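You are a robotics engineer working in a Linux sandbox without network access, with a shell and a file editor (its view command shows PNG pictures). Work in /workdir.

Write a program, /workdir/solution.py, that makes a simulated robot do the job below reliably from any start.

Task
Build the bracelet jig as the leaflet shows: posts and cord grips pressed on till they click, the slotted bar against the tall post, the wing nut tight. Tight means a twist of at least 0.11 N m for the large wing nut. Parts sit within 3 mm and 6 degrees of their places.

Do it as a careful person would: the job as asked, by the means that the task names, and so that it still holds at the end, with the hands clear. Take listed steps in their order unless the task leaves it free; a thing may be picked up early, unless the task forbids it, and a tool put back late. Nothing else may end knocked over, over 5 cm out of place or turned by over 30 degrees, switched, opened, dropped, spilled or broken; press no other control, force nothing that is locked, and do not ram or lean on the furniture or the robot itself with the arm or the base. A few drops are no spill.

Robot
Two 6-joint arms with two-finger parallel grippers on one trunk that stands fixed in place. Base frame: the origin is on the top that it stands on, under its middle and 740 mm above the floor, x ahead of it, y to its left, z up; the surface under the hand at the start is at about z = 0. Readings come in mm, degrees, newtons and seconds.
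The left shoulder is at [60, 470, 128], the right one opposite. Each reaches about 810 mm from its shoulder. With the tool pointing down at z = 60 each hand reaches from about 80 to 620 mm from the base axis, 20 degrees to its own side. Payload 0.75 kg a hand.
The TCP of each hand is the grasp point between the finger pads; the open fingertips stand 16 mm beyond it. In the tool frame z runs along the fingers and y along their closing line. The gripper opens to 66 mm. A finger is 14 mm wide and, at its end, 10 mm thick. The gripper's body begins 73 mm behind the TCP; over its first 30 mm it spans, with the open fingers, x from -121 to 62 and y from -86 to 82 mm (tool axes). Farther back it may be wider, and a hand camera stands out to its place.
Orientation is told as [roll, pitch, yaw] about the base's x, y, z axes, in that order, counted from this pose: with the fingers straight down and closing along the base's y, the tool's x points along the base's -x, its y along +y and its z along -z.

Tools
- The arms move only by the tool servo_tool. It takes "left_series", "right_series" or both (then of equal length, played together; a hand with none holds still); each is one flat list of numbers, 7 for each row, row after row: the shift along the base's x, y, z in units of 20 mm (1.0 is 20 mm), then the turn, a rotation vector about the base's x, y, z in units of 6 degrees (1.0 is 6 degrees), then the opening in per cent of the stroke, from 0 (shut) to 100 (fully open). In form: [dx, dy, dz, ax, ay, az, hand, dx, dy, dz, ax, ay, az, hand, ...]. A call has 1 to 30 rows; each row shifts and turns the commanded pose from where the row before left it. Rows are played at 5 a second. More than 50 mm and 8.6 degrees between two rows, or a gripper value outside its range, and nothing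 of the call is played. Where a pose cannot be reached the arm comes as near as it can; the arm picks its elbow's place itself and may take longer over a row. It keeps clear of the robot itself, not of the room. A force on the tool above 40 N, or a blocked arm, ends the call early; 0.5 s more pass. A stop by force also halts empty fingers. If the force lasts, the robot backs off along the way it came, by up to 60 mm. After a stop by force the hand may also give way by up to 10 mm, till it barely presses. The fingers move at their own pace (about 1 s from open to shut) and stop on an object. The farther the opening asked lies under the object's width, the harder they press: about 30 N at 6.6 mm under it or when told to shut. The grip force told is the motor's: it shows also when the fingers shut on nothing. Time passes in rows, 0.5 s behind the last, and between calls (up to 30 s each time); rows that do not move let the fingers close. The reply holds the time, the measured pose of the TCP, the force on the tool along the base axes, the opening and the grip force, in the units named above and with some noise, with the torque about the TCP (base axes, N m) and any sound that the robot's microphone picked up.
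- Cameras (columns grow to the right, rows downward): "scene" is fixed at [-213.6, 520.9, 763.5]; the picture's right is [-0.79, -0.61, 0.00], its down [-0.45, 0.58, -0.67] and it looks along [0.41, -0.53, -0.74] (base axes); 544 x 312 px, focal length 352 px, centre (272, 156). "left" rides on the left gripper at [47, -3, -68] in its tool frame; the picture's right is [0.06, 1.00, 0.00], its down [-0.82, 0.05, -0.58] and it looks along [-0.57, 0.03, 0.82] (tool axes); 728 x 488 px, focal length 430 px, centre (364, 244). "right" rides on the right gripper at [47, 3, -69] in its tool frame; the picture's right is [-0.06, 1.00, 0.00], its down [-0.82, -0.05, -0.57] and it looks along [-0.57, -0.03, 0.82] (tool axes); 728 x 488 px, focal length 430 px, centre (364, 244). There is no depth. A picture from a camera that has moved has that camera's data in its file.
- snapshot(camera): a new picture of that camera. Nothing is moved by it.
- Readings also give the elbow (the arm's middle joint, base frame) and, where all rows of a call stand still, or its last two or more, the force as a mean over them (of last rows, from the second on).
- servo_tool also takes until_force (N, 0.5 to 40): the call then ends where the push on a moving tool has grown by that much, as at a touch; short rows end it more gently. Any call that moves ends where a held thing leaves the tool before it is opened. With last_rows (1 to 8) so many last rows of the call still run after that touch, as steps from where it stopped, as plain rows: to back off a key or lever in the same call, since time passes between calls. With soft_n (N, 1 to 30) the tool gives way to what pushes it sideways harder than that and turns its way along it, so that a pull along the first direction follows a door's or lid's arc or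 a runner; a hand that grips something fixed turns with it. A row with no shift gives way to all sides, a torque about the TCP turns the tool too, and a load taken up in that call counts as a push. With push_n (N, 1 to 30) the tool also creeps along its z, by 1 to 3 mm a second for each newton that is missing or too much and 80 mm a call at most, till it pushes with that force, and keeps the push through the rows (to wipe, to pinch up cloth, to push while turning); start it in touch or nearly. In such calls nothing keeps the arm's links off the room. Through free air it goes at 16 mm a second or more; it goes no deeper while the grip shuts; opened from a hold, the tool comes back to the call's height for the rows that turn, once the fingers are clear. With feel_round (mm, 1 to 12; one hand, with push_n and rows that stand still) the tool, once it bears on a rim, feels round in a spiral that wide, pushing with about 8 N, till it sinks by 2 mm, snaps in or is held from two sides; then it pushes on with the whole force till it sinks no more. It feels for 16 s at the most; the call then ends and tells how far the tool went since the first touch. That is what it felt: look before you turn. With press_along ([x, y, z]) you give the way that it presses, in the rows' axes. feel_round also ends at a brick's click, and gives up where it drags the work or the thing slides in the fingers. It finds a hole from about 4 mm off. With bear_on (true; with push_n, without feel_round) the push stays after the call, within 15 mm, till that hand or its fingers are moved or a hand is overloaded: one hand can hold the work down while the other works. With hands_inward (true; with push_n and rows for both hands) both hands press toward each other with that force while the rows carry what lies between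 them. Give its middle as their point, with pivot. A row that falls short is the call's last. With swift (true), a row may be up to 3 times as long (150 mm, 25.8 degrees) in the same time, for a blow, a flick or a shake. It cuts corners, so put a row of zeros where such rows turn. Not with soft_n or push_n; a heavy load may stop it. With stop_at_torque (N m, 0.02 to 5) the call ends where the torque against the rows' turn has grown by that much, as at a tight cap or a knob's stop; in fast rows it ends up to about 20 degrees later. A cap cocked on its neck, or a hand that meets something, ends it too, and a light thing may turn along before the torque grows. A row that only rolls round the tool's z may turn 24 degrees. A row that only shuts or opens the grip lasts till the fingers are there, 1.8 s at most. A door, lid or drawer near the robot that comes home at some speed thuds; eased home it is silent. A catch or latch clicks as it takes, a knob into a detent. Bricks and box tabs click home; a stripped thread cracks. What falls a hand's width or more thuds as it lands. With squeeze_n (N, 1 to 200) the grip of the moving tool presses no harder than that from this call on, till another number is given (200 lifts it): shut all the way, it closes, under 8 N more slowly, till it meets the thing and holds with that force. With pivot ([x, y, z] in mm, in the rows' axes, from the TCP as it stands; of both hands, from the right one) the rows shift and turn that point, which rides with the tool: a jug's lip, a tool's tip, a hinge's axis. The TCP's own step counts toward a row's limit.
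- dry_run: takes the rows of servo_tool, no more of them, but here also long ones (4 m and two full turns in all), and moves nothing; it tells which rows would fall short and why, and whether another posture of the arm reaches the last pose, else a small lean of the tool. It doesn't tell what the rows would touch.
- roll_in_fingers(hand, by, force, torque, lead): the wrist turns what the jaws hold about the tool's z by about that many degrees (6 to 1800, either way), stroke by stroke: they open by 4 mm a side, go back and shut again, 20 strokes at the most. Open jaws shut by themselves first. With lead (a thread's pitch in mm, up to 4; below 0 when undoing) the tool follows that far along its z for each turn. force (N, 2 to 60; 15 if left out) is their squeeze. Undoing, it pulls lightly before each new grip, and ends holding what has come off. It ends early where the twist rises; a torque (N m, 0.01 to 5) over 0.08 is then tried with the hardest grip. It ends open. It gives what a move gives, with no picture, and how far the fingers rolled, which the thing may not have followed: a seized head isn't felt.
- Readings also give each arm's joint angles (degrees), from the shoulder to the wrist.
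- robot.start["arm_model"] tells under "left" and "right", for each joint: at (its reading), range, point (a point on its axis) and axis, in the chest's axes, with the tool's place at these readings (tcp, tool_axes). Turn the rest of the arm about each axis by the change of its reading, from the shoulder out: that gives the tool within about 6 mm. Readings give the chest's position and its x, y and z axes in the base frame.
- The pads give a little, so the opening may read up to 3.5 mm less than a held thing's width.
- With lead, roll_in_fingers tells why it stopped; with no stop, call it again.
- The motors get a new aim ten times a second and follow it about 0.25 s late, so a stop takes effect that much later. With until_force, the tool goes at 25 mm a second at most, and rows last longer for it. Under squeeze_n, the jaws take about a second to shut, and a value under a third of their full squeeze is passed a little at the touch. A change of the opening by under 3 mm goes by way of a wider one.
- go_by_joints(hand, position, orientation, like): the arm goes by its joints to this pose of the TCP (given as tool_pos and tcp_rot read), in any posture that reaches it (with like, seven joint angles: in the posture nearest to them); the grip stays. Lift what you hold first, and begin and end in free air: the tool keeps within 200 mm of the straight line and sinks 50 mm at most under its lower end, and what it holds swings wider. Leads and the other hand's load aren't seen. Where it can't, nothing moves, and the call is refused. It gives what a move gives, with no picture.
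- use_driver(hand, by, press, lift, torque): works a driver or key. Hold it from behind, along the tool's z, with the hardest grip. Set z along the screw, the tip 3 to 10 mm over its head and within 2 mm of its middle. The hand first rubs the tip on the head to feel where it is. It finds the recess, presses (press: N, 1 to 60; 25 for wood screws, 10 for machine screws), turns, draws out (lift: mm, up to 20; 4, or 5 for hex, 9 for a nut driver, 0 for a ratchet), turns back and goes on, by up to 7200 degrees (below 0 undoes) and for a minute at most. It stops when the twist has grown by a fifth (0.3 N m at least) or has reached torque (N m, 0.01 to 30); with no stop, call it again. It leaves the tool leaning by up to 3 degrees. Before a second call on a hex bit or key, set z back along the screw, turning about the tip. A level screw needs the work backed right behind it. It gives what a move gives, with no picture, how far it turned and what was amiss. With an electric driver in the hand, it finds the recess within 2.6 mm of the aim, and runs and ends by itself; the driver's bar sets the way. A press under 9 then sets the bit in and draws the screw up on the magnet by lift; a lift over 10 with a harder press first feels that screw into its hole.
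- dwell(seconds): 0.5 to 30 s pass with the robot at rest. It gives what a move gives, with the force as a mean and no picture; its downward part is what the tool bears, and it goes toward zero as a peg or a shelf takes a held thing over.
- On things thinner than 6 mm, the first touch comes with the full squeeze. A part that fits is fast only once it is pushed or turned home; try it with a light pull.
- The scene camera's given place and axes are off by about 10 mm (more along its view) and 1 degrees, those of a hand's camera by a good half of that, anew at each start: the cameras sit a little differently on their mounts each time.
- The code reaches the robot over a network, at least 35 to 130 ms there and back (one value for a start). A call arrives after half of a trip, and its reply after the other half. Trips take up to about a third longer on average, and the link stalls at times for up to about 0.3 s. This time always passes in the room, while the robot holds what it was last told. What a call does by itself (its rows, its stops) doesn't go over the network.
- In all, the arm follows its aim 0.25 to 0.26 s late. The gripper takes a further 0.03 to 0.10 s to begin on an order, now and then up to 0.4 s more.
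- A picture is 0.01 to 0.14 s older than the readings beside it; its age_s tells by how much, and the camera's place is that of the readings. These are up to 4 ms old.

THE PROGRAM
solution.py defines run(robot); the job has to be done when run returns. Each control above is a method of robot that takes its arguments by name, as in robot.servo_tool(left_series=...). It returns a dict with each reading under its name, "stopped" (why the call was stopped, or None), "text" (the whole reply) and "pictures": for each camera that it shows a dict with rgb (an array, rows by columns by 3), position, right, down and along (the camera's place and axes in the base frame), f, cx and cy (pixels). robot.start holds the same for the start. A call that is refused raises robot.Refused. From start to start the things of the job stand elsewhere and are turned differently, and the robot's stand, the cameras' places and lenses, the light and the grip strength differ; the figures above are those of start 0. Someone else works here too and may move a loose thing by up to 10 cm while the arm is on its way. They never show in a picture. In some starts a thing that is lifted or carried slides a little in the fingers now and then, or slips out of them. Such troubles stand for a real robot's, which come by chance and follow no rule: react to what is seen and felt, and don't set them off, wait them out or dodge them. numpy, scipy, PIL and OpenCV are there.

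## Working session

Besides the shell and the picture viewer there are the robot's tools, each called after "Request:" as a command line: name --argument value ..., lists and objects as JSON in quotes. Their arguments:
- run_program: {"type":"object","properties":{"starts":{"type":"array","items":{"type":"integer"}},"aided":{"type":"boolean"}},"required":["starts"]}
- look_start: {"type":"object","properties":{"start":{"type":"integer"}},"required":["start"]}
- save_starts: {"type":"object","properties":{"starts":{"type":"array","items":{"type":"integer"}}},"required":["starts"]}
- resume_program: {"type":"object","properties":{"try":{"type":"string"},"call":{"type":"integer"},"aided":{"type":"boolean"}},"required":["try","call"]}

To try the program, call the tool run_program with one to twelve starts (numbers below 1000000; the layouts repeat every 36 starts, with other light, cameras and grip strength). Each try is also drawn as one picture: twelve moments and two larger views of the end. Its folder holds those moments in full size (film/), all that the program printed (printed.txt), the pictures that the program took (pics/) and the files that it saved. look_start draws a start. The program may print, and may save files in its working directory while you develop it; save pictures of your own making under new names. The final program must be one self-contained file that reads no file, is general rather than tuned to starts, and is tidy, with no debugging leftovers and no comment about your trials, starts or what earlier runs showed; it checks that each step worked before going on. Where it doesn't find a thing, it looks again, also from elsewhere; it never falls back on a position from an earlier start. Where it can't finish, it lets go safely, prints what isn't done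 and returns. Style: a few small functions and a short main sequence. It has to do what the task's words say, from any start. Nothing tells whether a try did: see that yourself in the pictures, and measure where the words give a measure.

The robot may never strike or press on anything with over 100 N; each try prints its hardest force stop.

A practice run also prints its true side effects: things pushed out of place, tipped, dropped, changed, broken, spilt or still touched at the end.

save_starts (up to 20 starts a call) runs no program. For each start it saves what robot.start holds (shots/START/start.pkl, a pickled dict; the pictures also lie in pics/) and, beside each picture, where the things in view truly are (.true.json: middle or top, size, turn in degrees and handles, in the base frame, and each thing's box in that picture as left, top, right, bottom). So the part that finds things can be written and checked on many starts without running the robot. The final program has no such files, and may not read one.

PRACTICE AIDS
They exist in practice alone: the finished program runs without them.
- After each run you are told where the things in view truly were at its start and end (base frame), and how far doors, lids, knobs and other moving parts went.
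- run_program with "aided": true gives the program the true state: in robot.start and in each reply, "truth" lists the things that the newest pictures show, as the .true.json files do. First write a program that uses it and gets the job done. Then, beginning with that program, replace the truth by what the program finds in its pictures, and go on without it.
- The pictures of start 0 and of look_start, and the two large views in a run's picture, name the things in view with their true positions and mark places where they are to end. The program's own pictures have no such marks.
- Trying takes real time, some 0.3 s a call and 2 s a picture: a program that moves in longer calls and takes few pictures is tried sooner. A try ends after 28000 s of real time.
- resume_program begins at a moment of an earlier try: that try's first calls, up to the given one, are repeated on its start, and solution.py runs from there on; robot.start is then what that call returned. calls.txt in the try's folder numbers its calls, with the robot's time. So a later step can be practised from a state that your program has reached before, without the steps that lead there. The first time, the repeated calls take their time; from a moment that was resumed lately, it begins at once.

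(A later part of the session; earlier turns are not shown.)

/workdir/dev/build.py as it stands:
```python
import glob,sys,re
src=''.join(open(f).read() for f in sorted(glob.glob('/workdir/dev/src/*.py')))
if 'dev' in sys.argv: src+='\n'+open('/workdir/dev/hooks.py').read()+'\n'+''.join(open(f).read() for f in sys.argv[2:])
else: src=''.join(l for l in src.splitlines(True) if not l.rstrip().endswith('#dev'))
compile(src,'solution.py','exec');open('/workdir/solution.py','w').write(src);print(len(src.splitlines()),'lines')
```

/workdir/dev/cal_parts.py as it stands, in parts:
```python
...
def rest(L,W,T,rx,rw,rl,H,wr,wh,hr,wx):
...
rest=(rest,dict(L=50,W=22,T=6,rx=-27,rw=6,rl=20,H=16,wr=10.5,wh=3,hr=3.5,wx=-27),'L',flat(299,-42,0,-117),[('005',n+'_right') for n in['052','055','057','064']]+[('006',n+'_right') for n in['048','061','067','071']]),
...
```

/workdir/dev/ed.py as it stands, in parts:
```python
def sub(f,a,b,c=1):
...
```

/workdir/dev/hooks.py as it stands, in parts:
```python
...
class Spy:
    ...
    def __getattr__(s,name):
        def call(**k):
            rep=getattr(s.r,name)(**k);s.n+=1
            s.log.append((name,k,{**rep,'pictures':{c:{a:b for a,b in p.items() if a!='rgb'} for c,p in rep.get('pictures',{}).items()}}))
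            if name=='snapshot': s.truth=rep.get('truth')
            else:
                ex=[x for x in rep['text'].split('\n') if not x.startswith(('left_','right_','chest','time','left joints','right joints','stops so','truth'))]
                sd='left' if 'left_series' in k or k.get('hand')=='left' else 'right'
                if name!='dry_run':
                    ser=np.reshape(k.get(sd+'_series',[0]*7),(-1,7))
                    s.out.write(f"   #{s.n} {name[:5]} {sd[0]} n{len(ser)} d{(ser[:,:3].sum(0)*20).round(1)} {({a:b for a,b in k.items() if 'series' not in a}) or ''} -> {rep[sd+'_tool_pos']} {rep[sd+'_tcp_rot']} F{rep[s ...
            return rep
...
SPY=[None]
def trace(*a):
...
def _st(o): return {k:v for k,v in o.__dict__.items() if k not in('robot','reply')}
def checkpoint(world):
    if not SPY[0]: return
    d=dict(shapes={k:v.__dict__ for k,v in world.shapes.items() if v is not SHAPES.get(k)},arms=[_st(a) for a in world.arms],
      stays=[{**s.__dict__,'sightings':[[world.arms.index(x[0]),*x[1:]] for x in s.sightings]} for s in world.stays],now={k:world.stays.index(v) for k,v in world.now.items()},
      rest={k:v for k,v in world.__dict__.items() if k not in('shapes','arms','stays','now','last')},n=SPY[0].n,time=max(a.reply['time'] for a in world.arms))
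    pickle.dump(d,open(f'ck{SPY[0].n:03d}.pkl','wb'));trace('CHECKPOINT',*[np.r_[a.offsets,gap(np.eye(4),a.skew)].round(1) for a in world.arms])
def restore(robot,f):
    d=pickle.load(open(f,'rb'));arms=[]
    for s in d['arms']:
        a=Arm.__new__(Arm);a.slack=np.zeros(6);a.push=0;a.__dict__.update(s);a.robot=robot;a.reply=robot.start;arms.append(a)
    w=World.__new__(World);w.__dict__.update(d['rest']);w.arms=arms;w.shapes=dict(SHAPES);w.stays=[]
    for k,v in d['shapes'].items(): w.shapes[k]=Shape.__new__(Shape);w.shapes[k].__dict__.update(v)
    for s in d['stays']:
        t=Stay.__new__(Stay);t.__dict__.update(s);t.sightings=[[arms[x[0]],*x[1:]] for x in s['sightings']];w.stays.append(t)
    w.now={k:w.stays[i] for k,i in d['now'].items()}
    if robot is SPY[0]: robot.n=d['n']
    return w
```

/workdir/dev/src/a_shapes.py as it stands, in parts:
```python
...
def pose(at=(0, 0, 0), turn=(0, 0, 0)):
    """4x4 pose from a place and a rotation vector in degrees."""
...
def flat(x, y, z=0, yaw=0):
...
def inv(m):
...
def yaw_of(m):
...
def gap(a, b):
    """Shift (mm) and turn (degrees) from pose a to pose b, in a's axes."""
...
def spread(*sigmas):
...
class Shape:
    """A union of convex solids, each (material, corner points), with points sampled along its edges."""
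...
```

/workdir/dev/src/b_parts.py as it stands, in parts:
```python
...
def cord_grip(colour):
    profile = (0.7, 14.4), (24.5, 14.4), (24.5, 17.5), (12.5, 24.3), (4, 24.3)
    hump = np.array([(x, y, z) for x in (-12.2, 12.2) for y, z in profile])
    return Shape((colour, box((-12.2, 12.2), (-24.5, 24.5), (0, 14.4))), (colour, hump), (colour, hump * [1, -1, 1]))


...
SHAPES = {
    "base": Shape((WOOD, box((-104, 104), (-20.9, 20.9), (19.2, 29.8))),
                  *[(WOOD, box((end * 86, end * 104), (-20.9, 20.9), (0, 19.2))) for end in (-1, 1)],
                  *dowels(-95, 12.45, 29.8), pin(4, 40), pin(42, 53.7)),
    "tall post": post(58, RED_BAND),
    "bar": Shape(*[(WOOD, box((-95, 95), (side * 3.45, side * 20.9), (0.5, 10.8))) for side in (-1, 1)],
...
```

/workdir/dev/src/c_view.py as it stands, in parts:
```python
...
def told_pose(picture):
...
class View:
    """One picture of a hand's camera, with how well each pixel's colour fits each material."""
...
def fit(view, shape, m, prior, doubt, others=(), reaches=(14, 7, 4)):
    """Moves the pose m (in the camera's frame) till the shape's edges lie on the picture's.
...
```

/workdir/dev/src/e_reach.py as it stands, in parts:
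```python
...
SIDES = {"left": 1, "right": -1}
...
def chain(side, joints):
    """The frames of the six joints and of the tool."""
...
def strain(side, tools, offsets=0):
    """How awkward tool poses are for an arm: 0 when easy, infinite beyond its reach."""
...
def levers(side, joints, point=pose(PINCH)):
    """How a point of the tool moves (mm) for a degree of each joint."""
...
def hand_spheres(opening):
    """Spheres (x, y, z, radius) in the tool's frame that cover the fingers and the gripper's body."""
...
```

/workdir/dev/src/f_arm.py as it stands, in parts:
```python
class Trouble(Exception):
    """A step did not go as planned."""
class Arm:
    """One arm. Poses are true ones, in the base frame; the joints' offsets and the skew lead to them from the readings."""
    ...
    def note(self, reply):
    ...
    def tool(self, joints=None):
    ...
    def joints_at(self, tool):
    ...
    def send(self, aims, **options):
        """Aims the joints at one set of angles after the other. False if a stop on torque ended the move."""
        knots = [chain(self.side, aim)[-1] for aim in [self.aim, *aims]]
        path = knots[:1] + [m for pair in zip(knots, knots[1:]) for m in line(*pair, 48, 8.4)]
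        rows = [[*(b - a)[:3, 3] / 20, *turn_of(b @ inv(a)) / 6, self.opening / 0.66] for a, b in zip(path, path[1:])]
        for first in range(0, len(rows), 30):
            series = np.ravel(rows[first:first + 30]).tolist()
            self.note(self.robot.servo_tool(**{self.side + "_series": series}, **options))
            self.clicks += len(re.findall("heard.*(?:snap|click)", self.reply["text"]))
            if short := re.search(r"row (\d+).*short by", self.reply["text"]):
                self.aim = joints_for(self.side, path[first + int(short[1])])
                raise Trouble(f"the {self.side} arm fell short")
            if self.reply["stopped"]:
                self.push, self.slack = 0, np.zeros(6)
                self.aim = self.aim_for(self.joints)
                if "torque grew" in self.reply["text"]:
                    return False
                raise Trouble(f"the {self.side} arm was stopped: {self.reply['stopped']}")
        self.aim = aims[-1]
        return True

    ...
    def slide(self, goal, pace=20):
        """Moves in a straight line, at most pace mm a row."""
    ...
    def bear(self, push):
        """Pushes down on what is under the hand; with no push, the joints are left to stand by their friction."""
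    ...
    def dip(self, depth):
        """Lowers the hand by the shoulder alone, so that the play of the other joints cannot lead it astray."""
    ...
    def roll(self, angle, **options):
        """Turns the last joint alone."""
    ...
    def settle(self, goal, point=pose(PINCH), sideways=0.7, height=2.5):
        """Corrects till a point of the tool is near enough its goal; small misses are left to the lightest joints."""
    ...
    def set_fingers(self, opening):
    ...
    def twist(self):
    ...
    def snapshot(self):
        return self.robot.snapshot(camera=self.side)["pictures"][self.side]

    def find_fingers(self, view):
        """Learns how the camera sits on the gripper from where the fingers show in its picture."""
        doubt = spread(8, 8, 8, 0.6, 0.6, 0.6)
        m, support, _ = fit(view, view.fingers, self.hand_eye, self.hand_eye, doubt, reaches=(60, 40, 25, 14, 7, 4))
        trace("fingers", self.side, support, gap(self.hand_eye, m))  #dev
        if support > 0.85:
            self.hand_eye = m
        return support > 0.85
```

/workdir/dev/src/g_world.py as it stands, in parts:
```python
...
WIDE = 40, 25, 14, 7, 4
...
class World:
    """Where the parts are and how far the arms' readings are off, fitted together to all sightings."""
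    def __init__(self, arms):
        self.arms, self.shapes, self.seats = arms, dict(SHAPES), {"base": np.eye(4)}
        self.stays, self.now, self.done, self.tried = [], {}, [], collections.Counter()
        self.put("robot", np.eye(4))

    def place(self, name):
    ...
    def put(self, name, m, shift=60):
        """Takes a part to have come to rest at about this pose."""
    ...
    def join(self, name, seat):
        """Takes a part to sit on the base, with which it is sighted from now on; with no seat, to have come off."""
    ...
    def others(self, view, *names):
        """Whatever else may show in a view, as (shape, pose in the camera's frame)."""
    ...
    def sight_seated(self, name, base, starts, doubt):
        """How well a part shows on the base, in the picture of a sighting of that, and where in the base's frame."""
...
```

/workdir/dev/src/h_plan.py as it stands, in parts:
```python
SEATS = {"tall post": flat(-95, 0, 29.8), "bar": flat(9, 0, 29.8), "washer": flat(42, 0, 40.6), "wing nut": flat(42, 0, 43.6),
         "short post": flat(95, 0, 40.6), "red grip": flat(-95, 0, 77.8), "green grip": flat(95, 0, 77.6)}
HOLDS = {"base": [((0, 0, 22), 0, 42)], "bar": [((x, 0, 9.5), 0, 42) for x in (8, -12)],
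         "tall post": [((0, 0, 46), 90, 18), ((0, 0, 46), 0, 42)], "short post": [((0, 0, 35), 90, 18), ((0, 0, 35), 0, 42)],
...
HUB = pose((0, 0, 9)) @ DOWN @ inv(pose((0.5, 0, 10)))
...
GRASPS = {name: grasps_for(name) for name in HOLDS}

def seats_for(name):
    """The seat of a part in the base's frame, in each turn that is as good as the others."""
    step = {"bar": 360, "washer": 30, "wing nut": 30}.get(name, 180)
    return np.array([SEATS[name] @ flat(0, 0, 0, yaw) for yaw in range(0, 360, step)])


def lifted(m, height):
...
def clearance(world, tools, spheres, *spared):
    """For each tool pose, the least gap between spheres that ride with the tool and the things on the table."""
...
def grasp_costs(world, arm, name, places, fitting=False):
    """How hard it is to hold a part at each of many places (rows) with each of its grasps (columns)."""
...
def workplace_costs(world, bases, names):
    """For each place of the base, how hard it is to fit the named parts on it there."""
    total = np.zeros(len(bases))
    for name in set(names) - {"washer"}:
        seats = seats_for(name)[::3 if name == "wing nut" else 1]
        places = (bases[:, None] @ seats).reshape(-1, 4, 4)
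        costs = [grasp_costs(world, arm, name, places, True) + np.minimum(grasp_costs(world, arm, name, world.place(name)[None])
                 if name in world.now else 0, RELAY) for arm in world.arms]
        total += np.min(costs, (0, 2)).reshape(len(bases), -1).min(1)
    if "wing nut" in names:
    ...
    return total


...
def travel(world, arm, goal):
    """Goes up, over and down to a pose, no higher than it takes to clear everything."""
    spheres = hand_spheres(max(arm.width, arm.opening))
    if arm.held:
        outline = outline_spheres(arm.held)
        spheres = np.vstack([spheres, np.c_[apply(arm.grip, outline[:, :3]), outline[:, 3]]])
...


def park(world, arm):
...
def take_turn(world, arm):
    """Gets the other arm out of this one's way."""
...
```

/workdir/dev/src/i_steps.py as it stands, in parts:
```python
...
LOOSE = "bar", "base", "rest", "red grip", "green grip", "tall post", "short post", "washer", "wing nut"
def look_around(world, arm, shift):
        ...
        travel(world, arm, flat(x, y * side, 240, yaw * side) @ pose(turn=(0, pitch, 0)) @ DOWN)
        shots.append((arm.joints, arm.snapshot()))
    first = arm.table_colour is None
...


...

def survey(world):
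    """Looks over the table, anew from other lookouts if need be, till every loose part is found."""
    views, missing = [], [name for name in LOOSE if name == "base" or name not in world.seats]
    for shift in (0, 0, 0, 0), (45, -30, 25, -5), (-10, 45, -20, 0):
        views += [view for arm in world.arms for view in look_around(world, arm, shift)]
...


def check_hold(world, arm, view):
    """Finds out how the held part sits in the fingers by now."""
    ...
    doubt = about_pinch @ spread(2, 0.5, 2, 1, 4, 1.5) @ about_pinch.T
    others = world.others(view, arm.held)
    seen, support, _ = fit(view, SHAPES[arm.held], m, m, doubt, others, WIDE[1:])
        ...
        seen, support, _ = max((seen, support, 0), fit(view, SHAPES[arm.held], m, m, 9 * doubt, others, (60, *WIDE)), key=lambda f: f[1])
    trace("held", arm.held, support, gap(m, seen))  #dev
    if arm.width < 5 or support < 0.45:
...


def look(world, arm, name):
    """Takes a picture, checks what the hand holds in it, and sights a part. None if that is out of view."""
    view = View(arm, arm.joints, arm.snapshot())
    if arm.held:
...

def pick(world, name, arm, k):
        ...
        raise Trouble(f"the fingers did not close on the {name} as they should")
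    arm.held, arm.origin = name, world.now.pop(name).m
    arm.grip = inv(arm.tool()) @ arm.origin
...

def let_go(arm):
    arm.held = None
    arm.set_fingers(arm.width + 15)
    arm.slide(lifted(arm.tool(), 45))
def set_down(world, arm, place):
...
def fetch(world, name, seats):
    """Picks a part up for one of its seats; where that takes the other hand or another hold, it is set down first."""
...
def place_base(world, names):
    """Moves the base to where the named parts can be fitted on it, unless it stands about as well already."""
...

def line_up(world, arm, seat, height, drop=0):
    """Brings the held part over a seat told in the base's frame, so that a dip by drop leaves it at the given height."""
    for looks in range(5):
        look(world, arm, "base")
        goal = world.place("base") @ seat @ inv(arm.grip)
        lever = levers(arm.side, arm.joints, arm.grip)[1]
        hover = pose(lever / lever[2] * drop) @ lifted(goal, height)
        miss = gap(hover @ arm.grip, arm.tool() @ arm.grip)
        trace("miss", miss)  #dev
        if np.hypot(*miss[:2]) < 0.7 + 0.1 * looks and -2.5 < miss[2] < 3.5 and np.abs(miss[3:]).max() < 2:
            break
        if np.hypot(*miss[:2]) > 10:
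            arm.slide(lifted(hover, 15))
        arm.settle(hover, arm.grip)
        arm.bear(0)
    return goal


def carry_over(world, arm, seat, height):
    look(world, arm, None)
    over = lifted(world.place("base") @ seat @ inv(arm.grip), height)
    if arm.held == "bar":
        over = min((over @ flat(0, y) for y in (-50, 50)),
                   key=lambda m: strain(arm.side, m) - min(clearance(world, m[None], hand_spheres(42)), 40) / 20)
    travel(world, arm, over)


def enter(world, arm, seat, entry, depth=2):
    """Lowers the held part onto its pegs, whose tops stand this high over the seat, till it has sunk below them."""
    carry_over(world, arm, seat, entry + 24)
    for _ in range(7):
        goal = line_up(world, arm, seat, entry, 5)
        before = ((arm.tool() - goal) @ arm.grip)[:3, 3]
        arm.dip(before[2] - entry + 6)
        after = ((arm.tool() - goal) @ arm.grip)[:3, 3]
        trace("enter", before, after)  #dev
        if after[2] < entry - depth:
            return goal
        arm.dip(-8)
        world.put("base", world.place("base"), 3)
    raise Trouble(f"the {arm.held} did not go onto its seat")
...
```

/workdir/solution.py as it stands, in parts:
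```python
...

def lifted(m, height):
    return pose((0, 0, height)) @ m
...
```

```bash
cd /workdir/dev; cp -r src old/src_1125; cat > e1.py <<'EOF'
from ed import *
sub('src/b_parts.py',"(24.5, 17.5), (12.5, 24.3), (4, 24.3)","(24.5, 17.5), (14.5, 23.3), (10.5, 24.3), (4, 24.3)")
sub('src/f_arm.py','''        """Aims the joints at one set of angles after the other. False if a stop on torque ended the move."""
        knots = [chain(self.side, aim)[-1] for aim in [self.aim, *aims]]''','''        """Aims the joints at one set of angles after the other and lets them come to rest. False after a stop on torque."""
        knots = [chain(self.side, aim)[-1] for aim in [self.aim, *aims, *[aims[-1]] * 4]]''')
sub('src/f_arm.py','''        return self.robot.snapshot(camera=self.side)["pictures"][self.side]''','''        before = self.tool()  #dev
        self.note(self.robot.snapshot(camera=self.side))
        if np.abs(gap(before, self.tool())[:3]).max() > 0.25: trace("CREEP", gap(before, self.tool()))  #dev
        return self.joints, self.reply["pictures"][self.side]''')
sub('src/h_plan.py','''def seats_for(name):
    """The seat of a part in the base's frame, in each turn that is as good as the others."""
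    step = {"bar": 360, "washer": 30, "wing nut": 30}.get(name, 180)
    return np.array([SEATS[name] @ flat(0, 0, 0, yaw) for yaw in range(0, 360, step)])''','''def seats_for(world, name):
    """The seat of a part in the base's frame, in each turn that is as good as the others."""
    under, step = SUPPORTS.get(name), {"bar": 360, "washer": 30, "wing nut": 30}.get(name, 180)
    seat = world.seats[under] @ inv(SEATS[under]) @ SEATS[name] if under in world.seats else SEATS[name]
    return np.array([seat @ flat(0, 0, 0, yaw) for yaw in range(0, 360, step)])''')
sub('src/h_plan.py','seats = seats_for(name)[::3','seats = seats_for(world, name)[::3')
sub('src/h_plan.py','HOLDS = {','SUPPORTS = {"short post": "bar", "green grip": "short post"}\nHOLDS = {')
sub('src/g_world.py',"self.stays, self.now, self.done, self.tried = [], {}, [], collections.Counter()","self.stays, self.now, self.done, self.clicked, self.tried = [], {}, [], set(), collections.Counter()")
EOF
python3 e1.py
python3 - <<'EOF'
s=open('/workdir/dev/src/i_steps.py').read()
i=s.index('def line_up(')
head=s[:i]
head=head.replace("shots.append((arm.joints, arm.snapshot()))","shots.append(arm.snapshot())").replace("View(arm, arm.joints, arm.snapshot())","View(arm, *arm.snapshot())")
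a=head.index('    others = world.others(view, arm.held)');b=head.index('    trace("held"')
head=head[:a]+'''    tries = [fit(view, SHAPES[arm.held], m, m, scale * doubt, world.others(view, arm.held), reaches)
             for scale, reaches in ((1, WIDE[3:]), (1, WIDE[1:]), (9, (60, *WIDE)))]
    seen, support, _ = tries[np.argmax([support - 0.06 * k for k, (_, support, _) in enumerate(tries)])]
'''+head[b:]
head=head.replace('trace("held", arm.held, support, gap(m, seen))','trace("held", arm.held, np.array([t[1] for t in tries]), gap(m, seen))')
head=head.replace('''    if arm.held:
        check_hold(world, arm, view)''','''    keep(world, arm, name)  #dev
    if arm.held:
        check_hold(world, arm, view)''')
head=head.replace('''def survey(world):
    """Looks over the table, anew from other lookouts if need be, till every loose part is found."""
    views, missing = [], [name for name in LOOSE if name == "base" or name not in world.seats]
''','''def survey(world, missing):
    """Looks over the table, anew from other lookouts if need be, till these parts are found."""
    views = []
''')
open('/workdir/dev/src/i_steps.py','w').write(head.rstrip()+'\n')
open('/workdir/dev/src/j_fit.py','w').write('''

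def line_up(world, arm, seat, height, drop=0):
    """Brings the held part over a seat told in the base's frame, so that a dip by drop leaves it at the given height."""
    for looks in range(5):
        look(world, arm, "base")
        goal = world.place("base") @ seat @ inv(arm.grip)
        lever = levers(arm.side, arm.joints, arm.grip)[1]
        hover = pose(lever / lever[2] * drop) @ lifted(goal, height)
        miss = gap(hover @ arm.grip, arm.tool() @ arm.grip)
        trace("miss", miss)  #dev
        if np.hypot(*miss[:2]) < 0.7 + 0.1 * looks and -2.5 < miss[2] < 3.5 and np.abs(miss[3:]).max() < 2:
            break
        if np.hypot(*miss[:2]) > 10:
            arm.slide(lifted(hover, 15))
        arm.settle(hover, arm.grip)
        arm.bear(0)
    return goal


def carry_over(world, arm, seat, height):
    look(world, arm, None)
    over = lifted(world.place("base") @ seat @ inv(arm.grip), height)
    if arm.held == "bar":
        over = min((over @ flat(0, y) for y in (-50, 50)),
                   key=lambda m: strain(arm.side, m) - min(clearance(world, m[None], hand_spheres(42)), 40) / 20)
    travel(world, arm, over)


def enter(world, name, entry, depth=2):
    """Fetches a part and lowers it onto its pegs, whose tops stand this high over the seat, till it has sunk below them."""
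    arm, seat = fetch(world, name, seats_for(world, name))
    carry_over(world, arm, seat, entry + 24)
    for x, y in (0, 0), (0, 0), (1.4, 0), (-1.4, 0), (0, 1.4), (0, -1.4), (0, 0):
        goal = line_up(world, arm, flat(x, y) @ seat, entry, 5)
        before = ((arm.tool() - goal) @ arm.grip)[:3, 3]
        arm.dip(before[2] - entry + 6)
        after = ((arm.tool() - goal) @ arm.grip)[:3, 3]
        trace("enter", name, before, after)  #dev
        if after[2] < entry - depth:
            arm.held = None
            world.join(name, seat)
            return arm, after[2]
        arm.dip(-8)
        world.put("base", world.place("base"), 3)
    raise Trouble(f"the {name} did not go onto its seat")


def check_seat(world, arm, name):
    """Looks whether a part is on its seat and notes where it is. Gives its shift and turn from its place."""
    seat = seats_for(world, name)[0]
    starts, doubt = [seat], spread(3 if name == "bar" else 2, 1.5, 1.5, 1.5, 1.5, 3)
    if name == "wing nut":
        starts = [world.seats.get(name, lifted(seat, 4)) @ flat(0, 0, 0, yaw) for yaw in range(0, 180, 20)]
        doubt = spread(0.3, 0.3, 2, 0.5, 0.5, 12)
    world.put("base", world.place("base"), 5)
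    base = look(world, arm, "base")
    score, seen = world.sight_seated(name, base, starts, doubt) if base else (0, seat)
    miss = gap(seat, seen)
    trace("SEATED", name, score, miss)  #dev
    if score < 0.65 or np.hypot(*miss[:2]) > (15 if name == "bar" else 4):
        raise Trouble(f"the {name} is not on its seat")
    if name == "bar":
        seat = seat @ flat(max(miss[0], 0), 0)
    elif name == "short post":
        seat = seat @ flat(*miss[:2], 0, miss[5])
    elif name == "wing nut":
        seat = seat @ flat(0, 0, max(miss[2], 0), yaw_of(seen))
    world.join(name, seat)
    return miss


def approach(world, name):
    """Brings the best placed hand over a part's seat. Gives the arm, and its pose for holding the part there."""
    seats, grasps = seats_for(world, name), GRASPS[name]
    costs = np.array([grasp_costs(world, arm, name, world.place("base") @ seats, True) for arm in world.arms])
    side, seat, k = np.unravel_index(costs.argmin(), costs.shape)
    arm, hold = world.arms[side], seats[seat] @ grasps[k].tool
    if np.isinf(costs.min()):
        raise Trouble(f"the {name} on the jig is out of reach")
    take_turn(world, arm)
    arm.opening = min(grasps[k].width + 16, 66)
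    travel(world, arm, lifted(world.place("base") @ hold, 45))
    return arm, hold


def take_hold(world, arm, hold):
    """Shuts the fingers on a part of the jig."""
    for height in 20, 0:
        arm.settle(lifted(world.place("base") @ hold, height), sideways=1, height=1.5)
        if height:
            look(world, arm, "base")
    arm.set_fingers(0)


def press(world, arm, name):
    """Presses harder and harder till the part clicks, and lets go of it."""
    for push in 14, 22, 30:
        arm.bear(push)
        trace("press", name, push, arm.clicks)  #dev
        if arm.clicks:
            world.clicked.add(name)
            break
    arm.bear(0)
    let_go(arm)


def press_on(world, name):
    """Presses a post onto its dowels, or a cord grip onto its post; with no click, takes it anew and presses again."""
    if name not in world.seats:
        arm, height = enter(world, name, 12 if "post" in name else 10)
        arm.slide(lifted(arm.tool(), -height), pace=3)
        press(world, arm, name)
        check_seat(world, arm, name)
    for _ in range(3):
        if name in world.clicked:
            return
        arm, hold = approach(world, name)
        take_hold(world, arm, lifted(hold, max(check_seat(world, arm, name)[2], 0)))
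        press(world, arm, name)
        miss = check_seat(world, arm, name)
    if name not in world.clicked and miss[2] > 0.6:
        raise Trouble(f"the {name} does not click home")


def push_bar(world, arm=None):
    """Slides the bar up against the tall post, unless a look shows that it is there."""
    if arm and check_seat(world, arm, "bar")[0] < 1:
        return
    for _ in range(4):
        arm, hold = approach(world, "bar")
        space = check_seat(world, arm, "bar")[0]
        if space < 1:
            return
        take_hold(world, arm, lifted(hold, 1))
        arm.slide(pose(-(space + 3) * world.place("base")[:3, 0]) @ arm.tool(), pace=2)
        let_go(arm)
        world.join("bar", SEATS["bar"])
    raise Trouble("the bar does not stay against the tall post")


def lay_bar(world, name):
    """Lays the bar over the two pins, a little off the tall post, and slides it up against that."""
    if name in world.seats:
        return push_bar(world)
    arm, seat = fetch(world, name, seats_for(world, name) @ flat(5, 0))
    carry_over(world, arm, seat, 48)
    goal = line_up(world, arm, seat, 28)
    arm.slide(lifted(goal, 4), pace=3)
    look(world, arm, "base")
    goal = world.place("base") @ seat @ flat(-8, 0) @ inv(arm.grip)
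    arm.slide(lifted(goal, 4), pace=2)
    arm.slide(lifted(goal, -1), pace=2)
    world.join(name, SEATS[name])
    let_go(arm)
    push_bar(world, arm)


def lay_washer(world, name):
    if name not in world.seats:
        arm, _ = enter(world, name, 12, 3)
        let_go(arm)
        check_seat(world, arm, name)


def grip_hub(world, arm):
    """Opens, turns the wrist back, and takes the nut anew by its hub. Gives how high the nut stands over its seat."""
    for _ in range(4):
        arm.bear(0)
        arm.set_fingers(48)
        arm.roll(-50 - arm.joints[5])
        height = check_seat(world, arm, "wing nut")[2]
        hub = lifted(world.place("base") @ world.seats["wing nut"], 1)
        goal = min((hub @ flat(0, 0, 0, flip) @ HUB for flip in (0, 180)), key=lambda m: abs(arm.joints_at(m)[5] + 65))
        arm.roll(arm.joints_at(goal)[5] - arm.joints[5])
        far = (arm.tool() - goal)[2, 3] > 15
        arm.settle(lifted(goal, 5 * far), pose((0, 0, 10)), sideways=1, height=1.6)
        if not far:
            arm.set_fingers(0)
            trace("hub", arm.width, gap(goal, arm.tool()))  #dev
            if 8 < arm.width < 16:
                arm.bear(10)
                return height
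    raise Trouble("the fingers miss the nut's hub")


def stroke(arm):
    """Turns the nut as far as the wrist goes. True if it has met resistance."""
    return not arm.roll(150 - arm.joints[5], stop_at_torque=0.08)


def tighten(arm):
    """Turns on in small steps and gives the twist that was reached."""
    twists = []
    while len(twists) < 18 and max(twists, default=0) < 0.27:
        arm.roll(3.5)
        twists.append(arm.twist())
    trace("twists", np.array(twists))  #dev
    return max(twists)


def run_down(world, arm):
    """Turns the nut down till it is about to clamp the bar."""
    for _ in range(24):
        height = grip_hub(world, arm)
        if stroke(arm) and height < 2.5 or height < 1.2:
            arm.bear(0)
            return let_go(arm, 48)
    raise Trouble("the wing nut does not go down")


def screw_on(world, name):
    """Starts the nut by its wing tips, runs it down by its hub, pushing so that the jig cannot turn along, and tightens it."""
    if name in world.seats:
        arm, _ = approach(world, name)
    else:
        arm, height = enter(world, name, 10, 1.5)
        world.join(name, lifted(SEATS[name], height))
        arm.roll(90, stop_at_torque=0.1)
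    run_down(world, arm)
    push_bar(world)
    (arm, _), down = approach(world, name), False
    for _ in range(16):
        height = grip_hub(world, arm)
        if not down:
            down = stroke(arm)
        elif (twist := tighten(arm)) > 0.22 and height < 1.5:
            arm.bear(0)
            let_go(arm, 48)
            return check_seat(world, arm, "bar")
        else:
            down = twist > 0.13
    raise Trouble("the wing nut does not get tight")


STEPS = {"tall post": press_on, "bar": lay_bar, "washer": lay_washer, "wing nut": screw_on,
         "short post": press_on, "red grip": press_on, "green grip": press_on}


def free_hands(world):
    """After a mishap: puts back what a hand still holds and draws the hands up."""
    for arm in world.arms:
        if arm.held and arm.width > 5:
            try:
                arm.slide(lifted(arm.tool(), 15))
                travel(world, arm, lifted(arm.origin @ inv(arm.grip), 25))
                set_down(world, arm, arm.origin)
            except Trouble as trouble:
                print(trouble)
        if arm.tool()[2, 3] < 150 or arm.held:
            arm.bear(0)
            let_go(arm, 48 if arm.width < 16 else None)
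        arm.set_fingers(66)


def take_stock(world):
    """Finds the loose parts. One that was left on the jig in mid-step is looked for there first."""
    doubtful = [name for name in STEPS if name in world.seats and name not in world.done]
    for name in doubtful:
        world.join(name, None)
    survey(world, [name for name in LOOSE if name not in world.done + doubtful])
    for name in doubtful:
        try:
            check_seat(world, approach(world, name)[0], name)
        except Trouble as trouble:
            print(trouble)
            survey(world, [name])


def build(world):
    """Takes up the job from where it stands."""
    free_hands(world)
    take_stock(world)
    checkpoint(world)  #dev
    place_base(world, [name for name in STEPS if name not in world.done])
    for name, step in STEPS.items():
        if name not in world.done:
            step(world, name)
            world.done.append(name)
            checkpoint(world)  #dev


def withdraw(world):
    free_hands(world)
    for arm in world.arms:
        park(world, arm)


def attempt(task, world, times):
    """Tries a task till it ends without trouble."""
    for _ in range(times):
        try:
            return task(world)
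        except Exception as trouble:
            trace("TROUBLE", trouble if isinstance(trouble, Trouble) else __import__("traceback").format_exc())  #dev
            print(trouble)


def run(robot):
    robot = SPY[0] = Spy(robot)  #dev
    world = World([Arm(robot, side) for side in SIDES])
    attempt(build, world, 4)
    attempt(withdraw, world, 3)
    left = [name for name in STEPS if name not in world.done]
    print("Not done: " + ", ".join(left) if left else "The jig is built.")
''')
EOF
cat > e1.py <<'EOF'
from ed import *
sub('src/i_steps.py','''def let_go(arm):
    arm.held = None
    arm.set_fingers(arm.width + 15)''','''def let_go(arm, opening=None):
    arm.held = None
    arm.set_fingers(opening or arm.width + 15)''')
sub('src/i_steps.py','''    arm.held, arm.origin = name, world.now.pop(name).m''','''    arm.held, arm.origin, arm.clicks = name, world.now.pop(name).m, 0''')
sub('src/j_fit.py','''            look(world, arm, "base")
    arm.set_fingers(0)''','''            look(world, arm, "base")
    arm.clicks = 0
    arm.set_fingers(0)''')
sub('hooks.py','def checkpoint(world):\n    if not SPY[0]: return\n','''def keep(world,arm,name):
    if SPY[0]: checkpoint(world,dict(side=arm.side,name=name,pic=sum(c[0]=='snapshot' for c in SPY[0].log),truth=SPY[0].truth))
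def checkpoint(world,look=None):
    if not SPY[0]: return
''')
sub('hooks.py',"shapes={k:v.__dict__ for k,v in world.shapes.items() if v is not SHAPES.get(k)},","")
sub('hooks.py',"    pickle.dump(d,open(f'ck{","    if look: return pickle.dump({**d,**look},open(f'lk{SPY[0].n:03d}.pkl','wb'))\n    pickle.dump(d,open(f'ck{")
sub('hooks.py',"    for k,v in d['shapes'].items(): w.shapes[k]=Shape.__new__(Shape);w.shapes[k].__dict__.update(v)\n","    w.join('base',np.eye(4));w.__dict__.setdefault('clicked',set())\n")
sub('hooks.py',"a.reply=robot.start;","a.reply=robot and robot.start;")
sub('hooks.py',"if robot is SPY[0]:","if robot and robot is SPY[0]:")
EOF
python3 e1.py; grep -n "seats_for(" src/*.py t_plan.py | grep -v world; python3 build.py dev; df -h /workdir | tail -1; du -sh ../runs; ls -l ../runs/041_start2/ck510.pkl
```

```text
src/h_plan.py:26:def seats_for(name):
src/h_plan.py:91:        seats = seats_for(name)[::3 if name == "wing nut" else 1]
t_plan.py:23:        try: fetch(w,n,seats_for(n))
1527 lines
/dev/vda        252G  2.7G   79G   4% /
1.2G	../runs
-rw-r--r-- 1 agent agent 744422 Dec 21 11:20 ../runs/041_start2/ck510.pklTraceback (most recent call last):
  File "/workdir/dev/e1.py", line 2, in <module>
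    sub('src/b_parts.py',"(24.5, 17.5), (12.5, 24.3), (4, 24.3)","(24.5, 17.5), (14.5, 23.3), (10.5, 24.3), (4, 24.3)")
    ~~~^^^^^^^^^^^^^^^^^^^^^^^^^^^^^^^^^^^^^^^^^^^^^^^^^^^^^^^^^^^^^^^^^^^^^^^^^^^^^^^^^^^^^^^^^^^^^^^^^^^^^^^^^^^^^^^^
  File "/workdir/dev/ed.py", line 2, in sub
    s=open('/workdir/dev/src/'+f).read();assert a in s,(f,a);open('/workdir/dev/src/'+f,'w').write(s.replace(a,b,c))
      ~~~~^^^^^^^^^^^^^^^^^^^^^^^
FileNotFoundError: [Errno 2] No such file or directory: '/workdir/dev/src/src/b_parts.py'
Traceback (most recent call last):
  File "/workdir/dev/e1.py", line 2, in <module>
    sub('src/i_steps.py','''def let_go(arm):
    ~~~^^^^^^^^^^^^^^^^^^^^^^^^^^^^^^^^^^^^^
  File "/workdir/dev/ed.py", line 2, in sub
    s=open('/workdir/dev/src/'+f).read();assert a in s,(f,a);open('/workdir/dev/src/'+f,'w').write(s.replace(a,b,c))
      ~~~~^^^^^^^^^^^^^^^^^^^^^^^
FileNotFoundError: [Errno 2] No such file or directory: '/workdir/dev/src/src/i_steps.py'
```

```bash
cd /workdir/dev; cat > ed.py <<'EOF'
import os,glob
def _p(f): return '/workdir/dev/'+f if os.path.exists('/workdir/dev/'+f) else glob.glob('/workdir/dev/src/'+f+'*')[0]
def sub(f,a,b,c=1):
    s=open(_p(f)).read();assert a in s,(f,a);open(_p(f),'w').write(s.replace(a,b,c))
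def between(f,a,b,new):
    s=open(_p(f)).read();i=s.index(a);j=s.index(b,i) if b else len(s);open(_p(f),'w').write(s[:i]+new+s[j:])
EOF
python3 e1.py; cat > e1.py <<'EOF'
from ed import *
sub('b',"(24.5, 17.5), (12.5, 24.3), (4, 24.3)","(24.5, 17.5), (14.5, 23.3), (10.5, 24.3), (4, 24.3)")
sub('f','''        """Aims the joints at one set of angles after the other. False if a stop on torque ended the move."""
        knots = [chain(self.side, aim)[-1] for aim in [self.aim, *aims]]''','''        """Aims the joints at one set of angles after the other and lets them come to rest. False after a stop on torque."""
        knots = [chain(self.side, aim)[-1] for aim in [self.aim, *aims, *[aims[-1]] * 4]]''')
sub('f','''        return self.robot.snapshot(camera=self.side)["pictures"][self.side]''','''        before = self.tool()  #dev
        self.note(self.robot.snapshot(camera=self.side))
        if np.abs(gap(before, self.tool())[:3]).max() > 0.25: trace("CREEP", gap(before, self.tool()))  #dev
        return self.joints, self.reply["pictures"][self.side]''')
between('h','def seats_for(name):','def lifted','''def seats_for(world, name):
    """The seat of a part in the base's frame, in each turn that is as good as the others."""
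    under, step = SUPPORTS.get(name), {"bar": 360, "washer": 30, "wing nut": 30}.get(name, 180)
    seat = world.seats[under] @ inv(SEATS[under]) @ SEATS[name] if under in world.seats else SEATS[name]
    return np.array([seat @ flat(0, 0, 0, yaw) for yaw in range(0, 360, step)])


''')
sub('h','seats = seats_for(name)[::3','seats = seats_for(world, name)[::3')
sub('h','HOLDS = {','SUPPORTS = {"short post": "bar", "green grip": "short post"}\nHOLDS = {')
sub('g',"self.stays, self.now, self.done, self.tried = [], {}, [], collections.Counter()","self.stays, self.now, self.done, self.clicked, self.tried = [], {}, [], set(), collections.Counter()")
sub('t_plan.py','seats_for(n)','seats_for(w,n)')
EOF
python3 e1.py; python3 build.py dev; python3 - <<'EOF'
import glob,pickle
for f in sorted(glob.glob('/workdir/runs/*/calls.pkl'))[-1:]:
    L=pickle.load(open(f,'rb'))
    for n,k,r in L:
        if n=='snapshot': print(f,list(r.keys()));break
EOF
python3 -m pyflakes ../solution.py 2>&1 | head
```

```text
1536 lines
python3.13: No module named pyflakesTraceback (most recent call last):
  File "<stdin>", line 4, in <module>
ValueError: too many values to unpack (expected 3)
```

```bash
cd /workdir/dev; python3 - <<'EOF'
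import glob,pickle
for f in sorted(glob.glob('/workdir/runs/*/calls.pkl'))[::-1]:
    L=pickle.load(open(f,'rb'))
    x=[c for c in L if c[0]=='snapshot']
    if x: print(f,[list(y.keys()) for y in x[0] if isinstance(y,dict)]);break
EOF
cat > names.py <<'EOF'
# undefined / unused global names in the built solution
import ast,builtins,sys
src=open('/workdir/solution.py').read();t=ast.parse(src)
stores={n.id for n in ast.walk(t) if isinstance(n,ast.Name) and not isinstance(n.ctx,ast.Load)}
stores|={n.name for n in ast.walk(t) if isinstance(n,(ast.FunctionDef,ast.ClassDef,ast.ExceptHandler))}|{n.arg for n in ast.walk(t) if isinstance(n,ast.arg)}
stores|={(a.asname or a.name).split('.')[0] for n in ast.walk(t) if isinstance(n,(ast.Import,ast.ImportFrom)) for a in n.names}
loads={n.id for n in ast.walk(t) if isinstance(n,ast.Name) and isinstance(n.ctx,ast.Load)}
attrs={n.attr for n in ast.walk(t) if isinstance(n,ast.Attribute)}
print('undefined',loads-stores-set(dir(builtins)));print('unused',stores-loads-attrs-{None,'_','run','__init__'})
print('longest',sorted(map(len,src.splitlines()))[-5:],'over120',sum(len(l)>120 for l in src.splitlines()))
EOF
python3 build.py; python3 names.py; python3 build.py dev
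```

```text
1443 lines
undefined set()
unused set()
longest [128, 128, 128, 133, 138] over120 20
1536 linesTraceback (most recent call last):
  File "<stdin>", line 4, in <module>
KeyError: 0
```

Request:
run_program --starts '[3,10,6,29]' --aided true

```text
start 3: the program ran to its end; ended at 39 s after 20 calls; force stops 0; side effects: none; picture: runs/042_start3/film.png
truly, at the start (base frame, mm): ruled jig base middle [90.0, -50.0, 27.0], turned -90.0 degrees; slotted jig bar middle [155.0, 41.0, 12.0], turned 86.0 degrees; nylon washer middle [229.0, -113.0, 18.0], turned -95.0 degrees; tall jig post middle [130.0, -306.0, 29.0], turned -72.0 degrees; large wing nut middle [270.0, -249.0, 8.0], turned 118.0 degrees; short jig post middle [24.0, 185.0, 23.0], turned 24.0 degrees; cord grip middle [122.0, 225.0, 12.0], turned 108.0 degrees; cord grip middle [33.0, -275.0, 12.0], turned -165.0 degrees; jig leaflet middle [436.0, -173.0, 133.0], turned -95.0 degrees; hardware rest middle [226.0, -140.0, 8.0], turned -95.0 degrees
truly, at the end (base frame, mm): ruled jig base middle [90.0, -50.0, 27.0], turned -90.0 degrees; slotted jig bar middle [155.0, 41.0, 12.0], turned 86.0 degrees; nylon washer middle [229.0, -113.0, 18.0], turned -95.0 degrees; tall jig post middle [130.0, -306.0, 29.0], turned -72.0 degrees; large wing nut middle [270.0, -249.0, 8.0], turned 118.0 degrees; short jig post middle [24.0, 185.0, 23.0], turned 24.0 degrees; cord grip middle [122.0, 225.0, 12.0], turned 108.0 degrees; cord grip middle [33.0, -275.0, 12.0], turned -165.0 degrees; sealed paste pot middle [550.0, 450.0, 42.0], turned -90.0 degrees; jig leaflet middle [436.0, -173.0, 133.0], turned -95.0 degrees; masking tape roll middle [570.0, 350.0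, 12.0], turned -90.0 degrees; hardware rest middle [226.0, -140.0, 8.0], turned -95.0 degrees
'left_grip_width'
'left_grip_width'
'left_grip_width'
'left_grip_width'
Not done: tall post, bar, washer, wing nut, short post, red grip, green grip

start 10: the program ran to its end; ended at 39 s after 20 calls; force stops 0; side effects: none; picture: runs/042_start10/film.png
truly, at the start (base frame, mm): ruled jig base middle [243.0, -13.0, 27.0], turned -1.0 degrees; slotted jig bar middle [204.0, 145.0, 12.0], turned -88.0 degrees; nylon washer middle [225.0, -134.0, 18.0], turned -68.0 degrees; tall jig post middle [117.0, -225.0, 29.0], turned 122.0 degrees; large wing nut middle [308.0, -196.0, 8.0], turned 71.0 degrees; short jig post middle [40.0, 188.0, 23.0], turned 82.0 degrees; cord grip middle [103.0, 266.0, 12.0], turned -48.0 degrees; cord grip middle [207.0, -305.0, 12.0], turned 116.0 degrees; jig leaflet middle [502.0, 138.0, 133.0], turned -96.0 degrees; hardware rest middle [235.0, -159.0, 8.0], turned -68.0 degrees; masking tape roll middle [570.0, 450.0, 12.0], turned -90.0 degrees
truly, at the end (base frame, mm): ruled jig base middle [243.0, -13.0, 27.0], turned -1.0 degrees; slotted jig bar middle [204.0, 145.0, 12.0], turned -88.0 degrees; nylon washer middle [225.0, -134.0, 18.0], turned -68.0 degrees; tall jig post middle [117.0, -225.0, 29.0], turned 122.0 degrees; short jig post middle [40.0, 188.0, 23.0], turned 82.0 degrees; cord grip middle [103.0, 266.0, 12.0], turned -48.0 degrees; cord grip middle [207.0, -305.0, 12.0], turned 116.0 degrees; sealed paste pot middle [550.0, 550.0, 42.0], turned -90.0 degrees; masking tape roll middle [570.0, 450.0, 12.0], turned -90.0 degrees; hardware rest middle [235.0, -159.0, 8.0], turned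 -68.0 degrees; jig leaflet middle [502.0, 138.0, 133.0], turned -96.0 degrees
'left_grip_width'
'left_grip_width'
'left_grip_width'
'left_grip_width'
Not done: tall post, bar, washer, wing nut, short post, red grip, green grip

start 6: the program ran to its end; ended at 36 s after 20 calls; force stops 0; side effects: none; picture: runs/042_start6/film.png
truly, at the start (base frame, mm): ruled jig base middle [90.0, -50.0, 27.0], turned -90.0 degrees; slotted jig bar middle [222.0, 144.0, 12.0], turned -100.0 degrees; tall jig post middle [9.0, -224.0, 29.0], turned -16.0 degrees; short jig post middle [23.0, 123.0, 23.0], turned -154.0 degrees; cord grip middle [54.0, 250.0, 12.0], turned -87.0 degrees; cord grip middle [157.0, -189.0, 12.0], turned 64.0 degrees; jig leaflet middle [445.0, -82.0, 133.0], turned -91.0 degrees; hardware rest middle [248.0, -206.0, 8.0], turned -100.0 degrees; masking tape roll middle [570.0, 350.0, 12.0], turned -90.0 degrees
truly, at the end (base frame, mm): ruled jig base middle [90.0, -50.0, 27.0], turned -90.0 degrees; slotted jig bar middle [222.0, 144.0, 12.0], turned -100.0 degrees; tall jig post middle [9.0, -224.0, 29.0], turned -16.0 degrees; large wing nut middle [141.0, -128.0, 8.0], turned -82.0 degrees; short jig post middle [23.0, 123.0, 23.0], turned -154.0 degrees; cord grip middle [54.0, 250.0, 12.0], turned -87.0 degrees; cord grip middle [157.0, -189.0, 12.0], turned 64.0 degrees; sealed paste pot middle [550.0, 450.0, 42.0], turned -90.0 degrees; hardware rest middle [248.0, -206.0, 8.0], turned -100.0 degrees
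'left_grip_width'
'left_grip_width'
'left_grip_width'
'left_grip_width'
Not done: tall post, bar, washer, wing nut, short post, red grip, green grip

start 29: the program ran to its end; ended at 36 s after 20 calls; force stops 0; side effects: none; picture: runs/042_start29/film.png
truly, at the start (base frame, mm): ruled jig base middle [90.0, -50.0, 27.0], turned -90.0 degrees; slotted jig bar middle [232.0, 2.0, 12.0], turned 157.0 degrees; nylon washer middle [282.0, -185.0, 18.0], turned -113.0 degrees; tall jig post middle [53.0, -252.0, 29.0], turned 129.0 degrees; large wing nut middle [309.0, -229.0, 5.0], turned 86.0 degrees; short jig post middle [127.0, 104.0, 23.0], turned 14.0 degrees; cord grip middle [199.0, 273.0, 12.0], turned 62.0 degrees; cord grip middle [118.0, -291.0, 12.0], turned -14.0 degrees; jig leaflet middle [491.0, -135.0, 133.0], turned -81.0 degrees; hardware rest middle [271.0, -210.0, 8.0], turned -113.0 degrees; masking tape roll middle [570.0, 350.0, 12.0], turned -90.0 degrees
truly, at the end (base frame, mm): ruled jig base middle [90.0, -50.0, 27.0], turned -90.0 degrees; slotted jig bar middle [232.0, 2.0, 12.0], turned 157.0 degrees; nylon washer middle [282.0, -185.0, 18.0], turned -113.0 degrees; tall jig post middle [53.0, -252.0, 29.0], turned 129.0 degrees; large wing nut middle [309.0, -229.0, 5.0], turned 86.0 degrees; short jig post middle [127.0, 104.0, 23.0], turned 14.0 degrees; cord grip middle [199.0, 273.0, 12.0], turned 62.0 degrees; cord grip middle [118.0, -291.0, 12.0], turned -14.0 degrees; hardware rest middle [271.0, -210.0, 8.0], turned -113.0 degrees; masking tape roll middle [570.0, 350.0, 12.0], turned -90.0 degrees; jig leaflet middle [491.0, -135.0, 133.0], turned -81.0 degrees
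'left_grip_width'
'left_grip_width'
'left_grip_width'
'left_grip_width'
Not done: tall post, bar, washer, wing nut, short post, red grip, green grip
```

```bash
cd /workdir/dev; cat > e1.py <<'EOF'
from ed import *
between('f','        before = self.tool()  #dev','    def find_fingers','''        return self.joints, self.robot.snapshot(camera=self.side)["pictures"][self.side]

''')
sub('hooks.py',"            if name=='snapshot': s.truth=rep.get('truth')\n","""            if name=='snapshot':
                s.truth=rep.get('truth');c=k['camera'];last=[x[2] for x in s.log if x[0]!='snapshot'][-1]
                def rd(r): m=pose(r[c+'_tool_pos']);m[:3,:3]=Rotation.from_euler('xyz',r[c+'_tcp_rot'],degrees=True).as_matrix();return m
                d=(told_pose(rep['pictures'][c])@inv(told_pose(s.start['pictures'][c]))@rd(s.start)-rd(last))[:3,3] if c in s.start.get('pictures',{}) else np.zeros(3)
                if np.abs(d).max()>0.45: trace('CREEP',d)
""")
EOF
python3 e1.py; python3 build.py dev; rm -rf ../runs/042*
```

```text
1537 lines
```

Request:
run_program --starts '[3]' --aided true

```text
start 3: the program ran to its end; ended at 528 s after 215 calls; force stops 0; side effects: jk nut is still touched; picture: runs/043_start3/film.png
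truly, at the start (base frame, mm): ruled jig base middle [90.0, -50.0, 27.0], turned -90.0 degrees; slotted jig bar middle [155.0, 41.0, 12.0], turned 86.0 degrees; nylon washer middle [229.0, -113.0, 18.0], turned -95.0 degrees; tall jig post middle [130.0, -306.0, 29.0], turned -72.0 degrees; large wing nut middle [270.0, -249.0, 8.0], turned 118.0 degrees; short jig post middle [24.0, 185.0, 23.0], turned 24.0 degrees; cord grip middle [122.0, 225.0, 12.0], turned 108.0 degrees; cord grip middle [33.0, -275.0, 12.0], turned -165.0 degrees; jig leaflet middle [436.0, -173.0, 133.0], turned -95.0 degrees; hardware rest middle [226.0, -140.0, 8.0], turned -95.0 degrees
truly, at the end (base frame, mm): ruled jig base middle [260.0, 67.0, 27.0], turned -105.0 degrees; slotted jig bar middle [258.0, 59.0, 42.0], turned -105.0 degrees; nylon washer middle [249.0, 26.0, 43.0], turned -25.0 degrees; tall jig post middle [286.0, 159.0, 59.0], turned 75.0 degrees; large wing nut middle [249.0, 27.0, 58.0], turned -14.0 degrees; short jig post middle [24.0, 185.0, 23.0], turned 24.0 degrees; cord grip middle [122.0, 225.0, 12.0], turned 108.0 degrees; cord grip middle [33.0, -275.0, 12.0], turned -165.0 degrees; hardware rest middle [226.0, -142.0, 8.0], turned -95.0 degrees; jig leaflet middle [436.0, -173.0, 133.0], turned -95.0 degrees; sealed paste pot middle [550.0, 450.0, 42.0], turned -90.0 degrees; masking tape roll middle [570.0, 350.0, 12.0], turned -90.0 degrees
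the wing nut is not where it was
the right arm fell short
the right arm fell short
the right arm fell short
the right arm fell short
the right arm fell short
the right arm fell short
Not done: wing nut, short post, red grip, green grip
```

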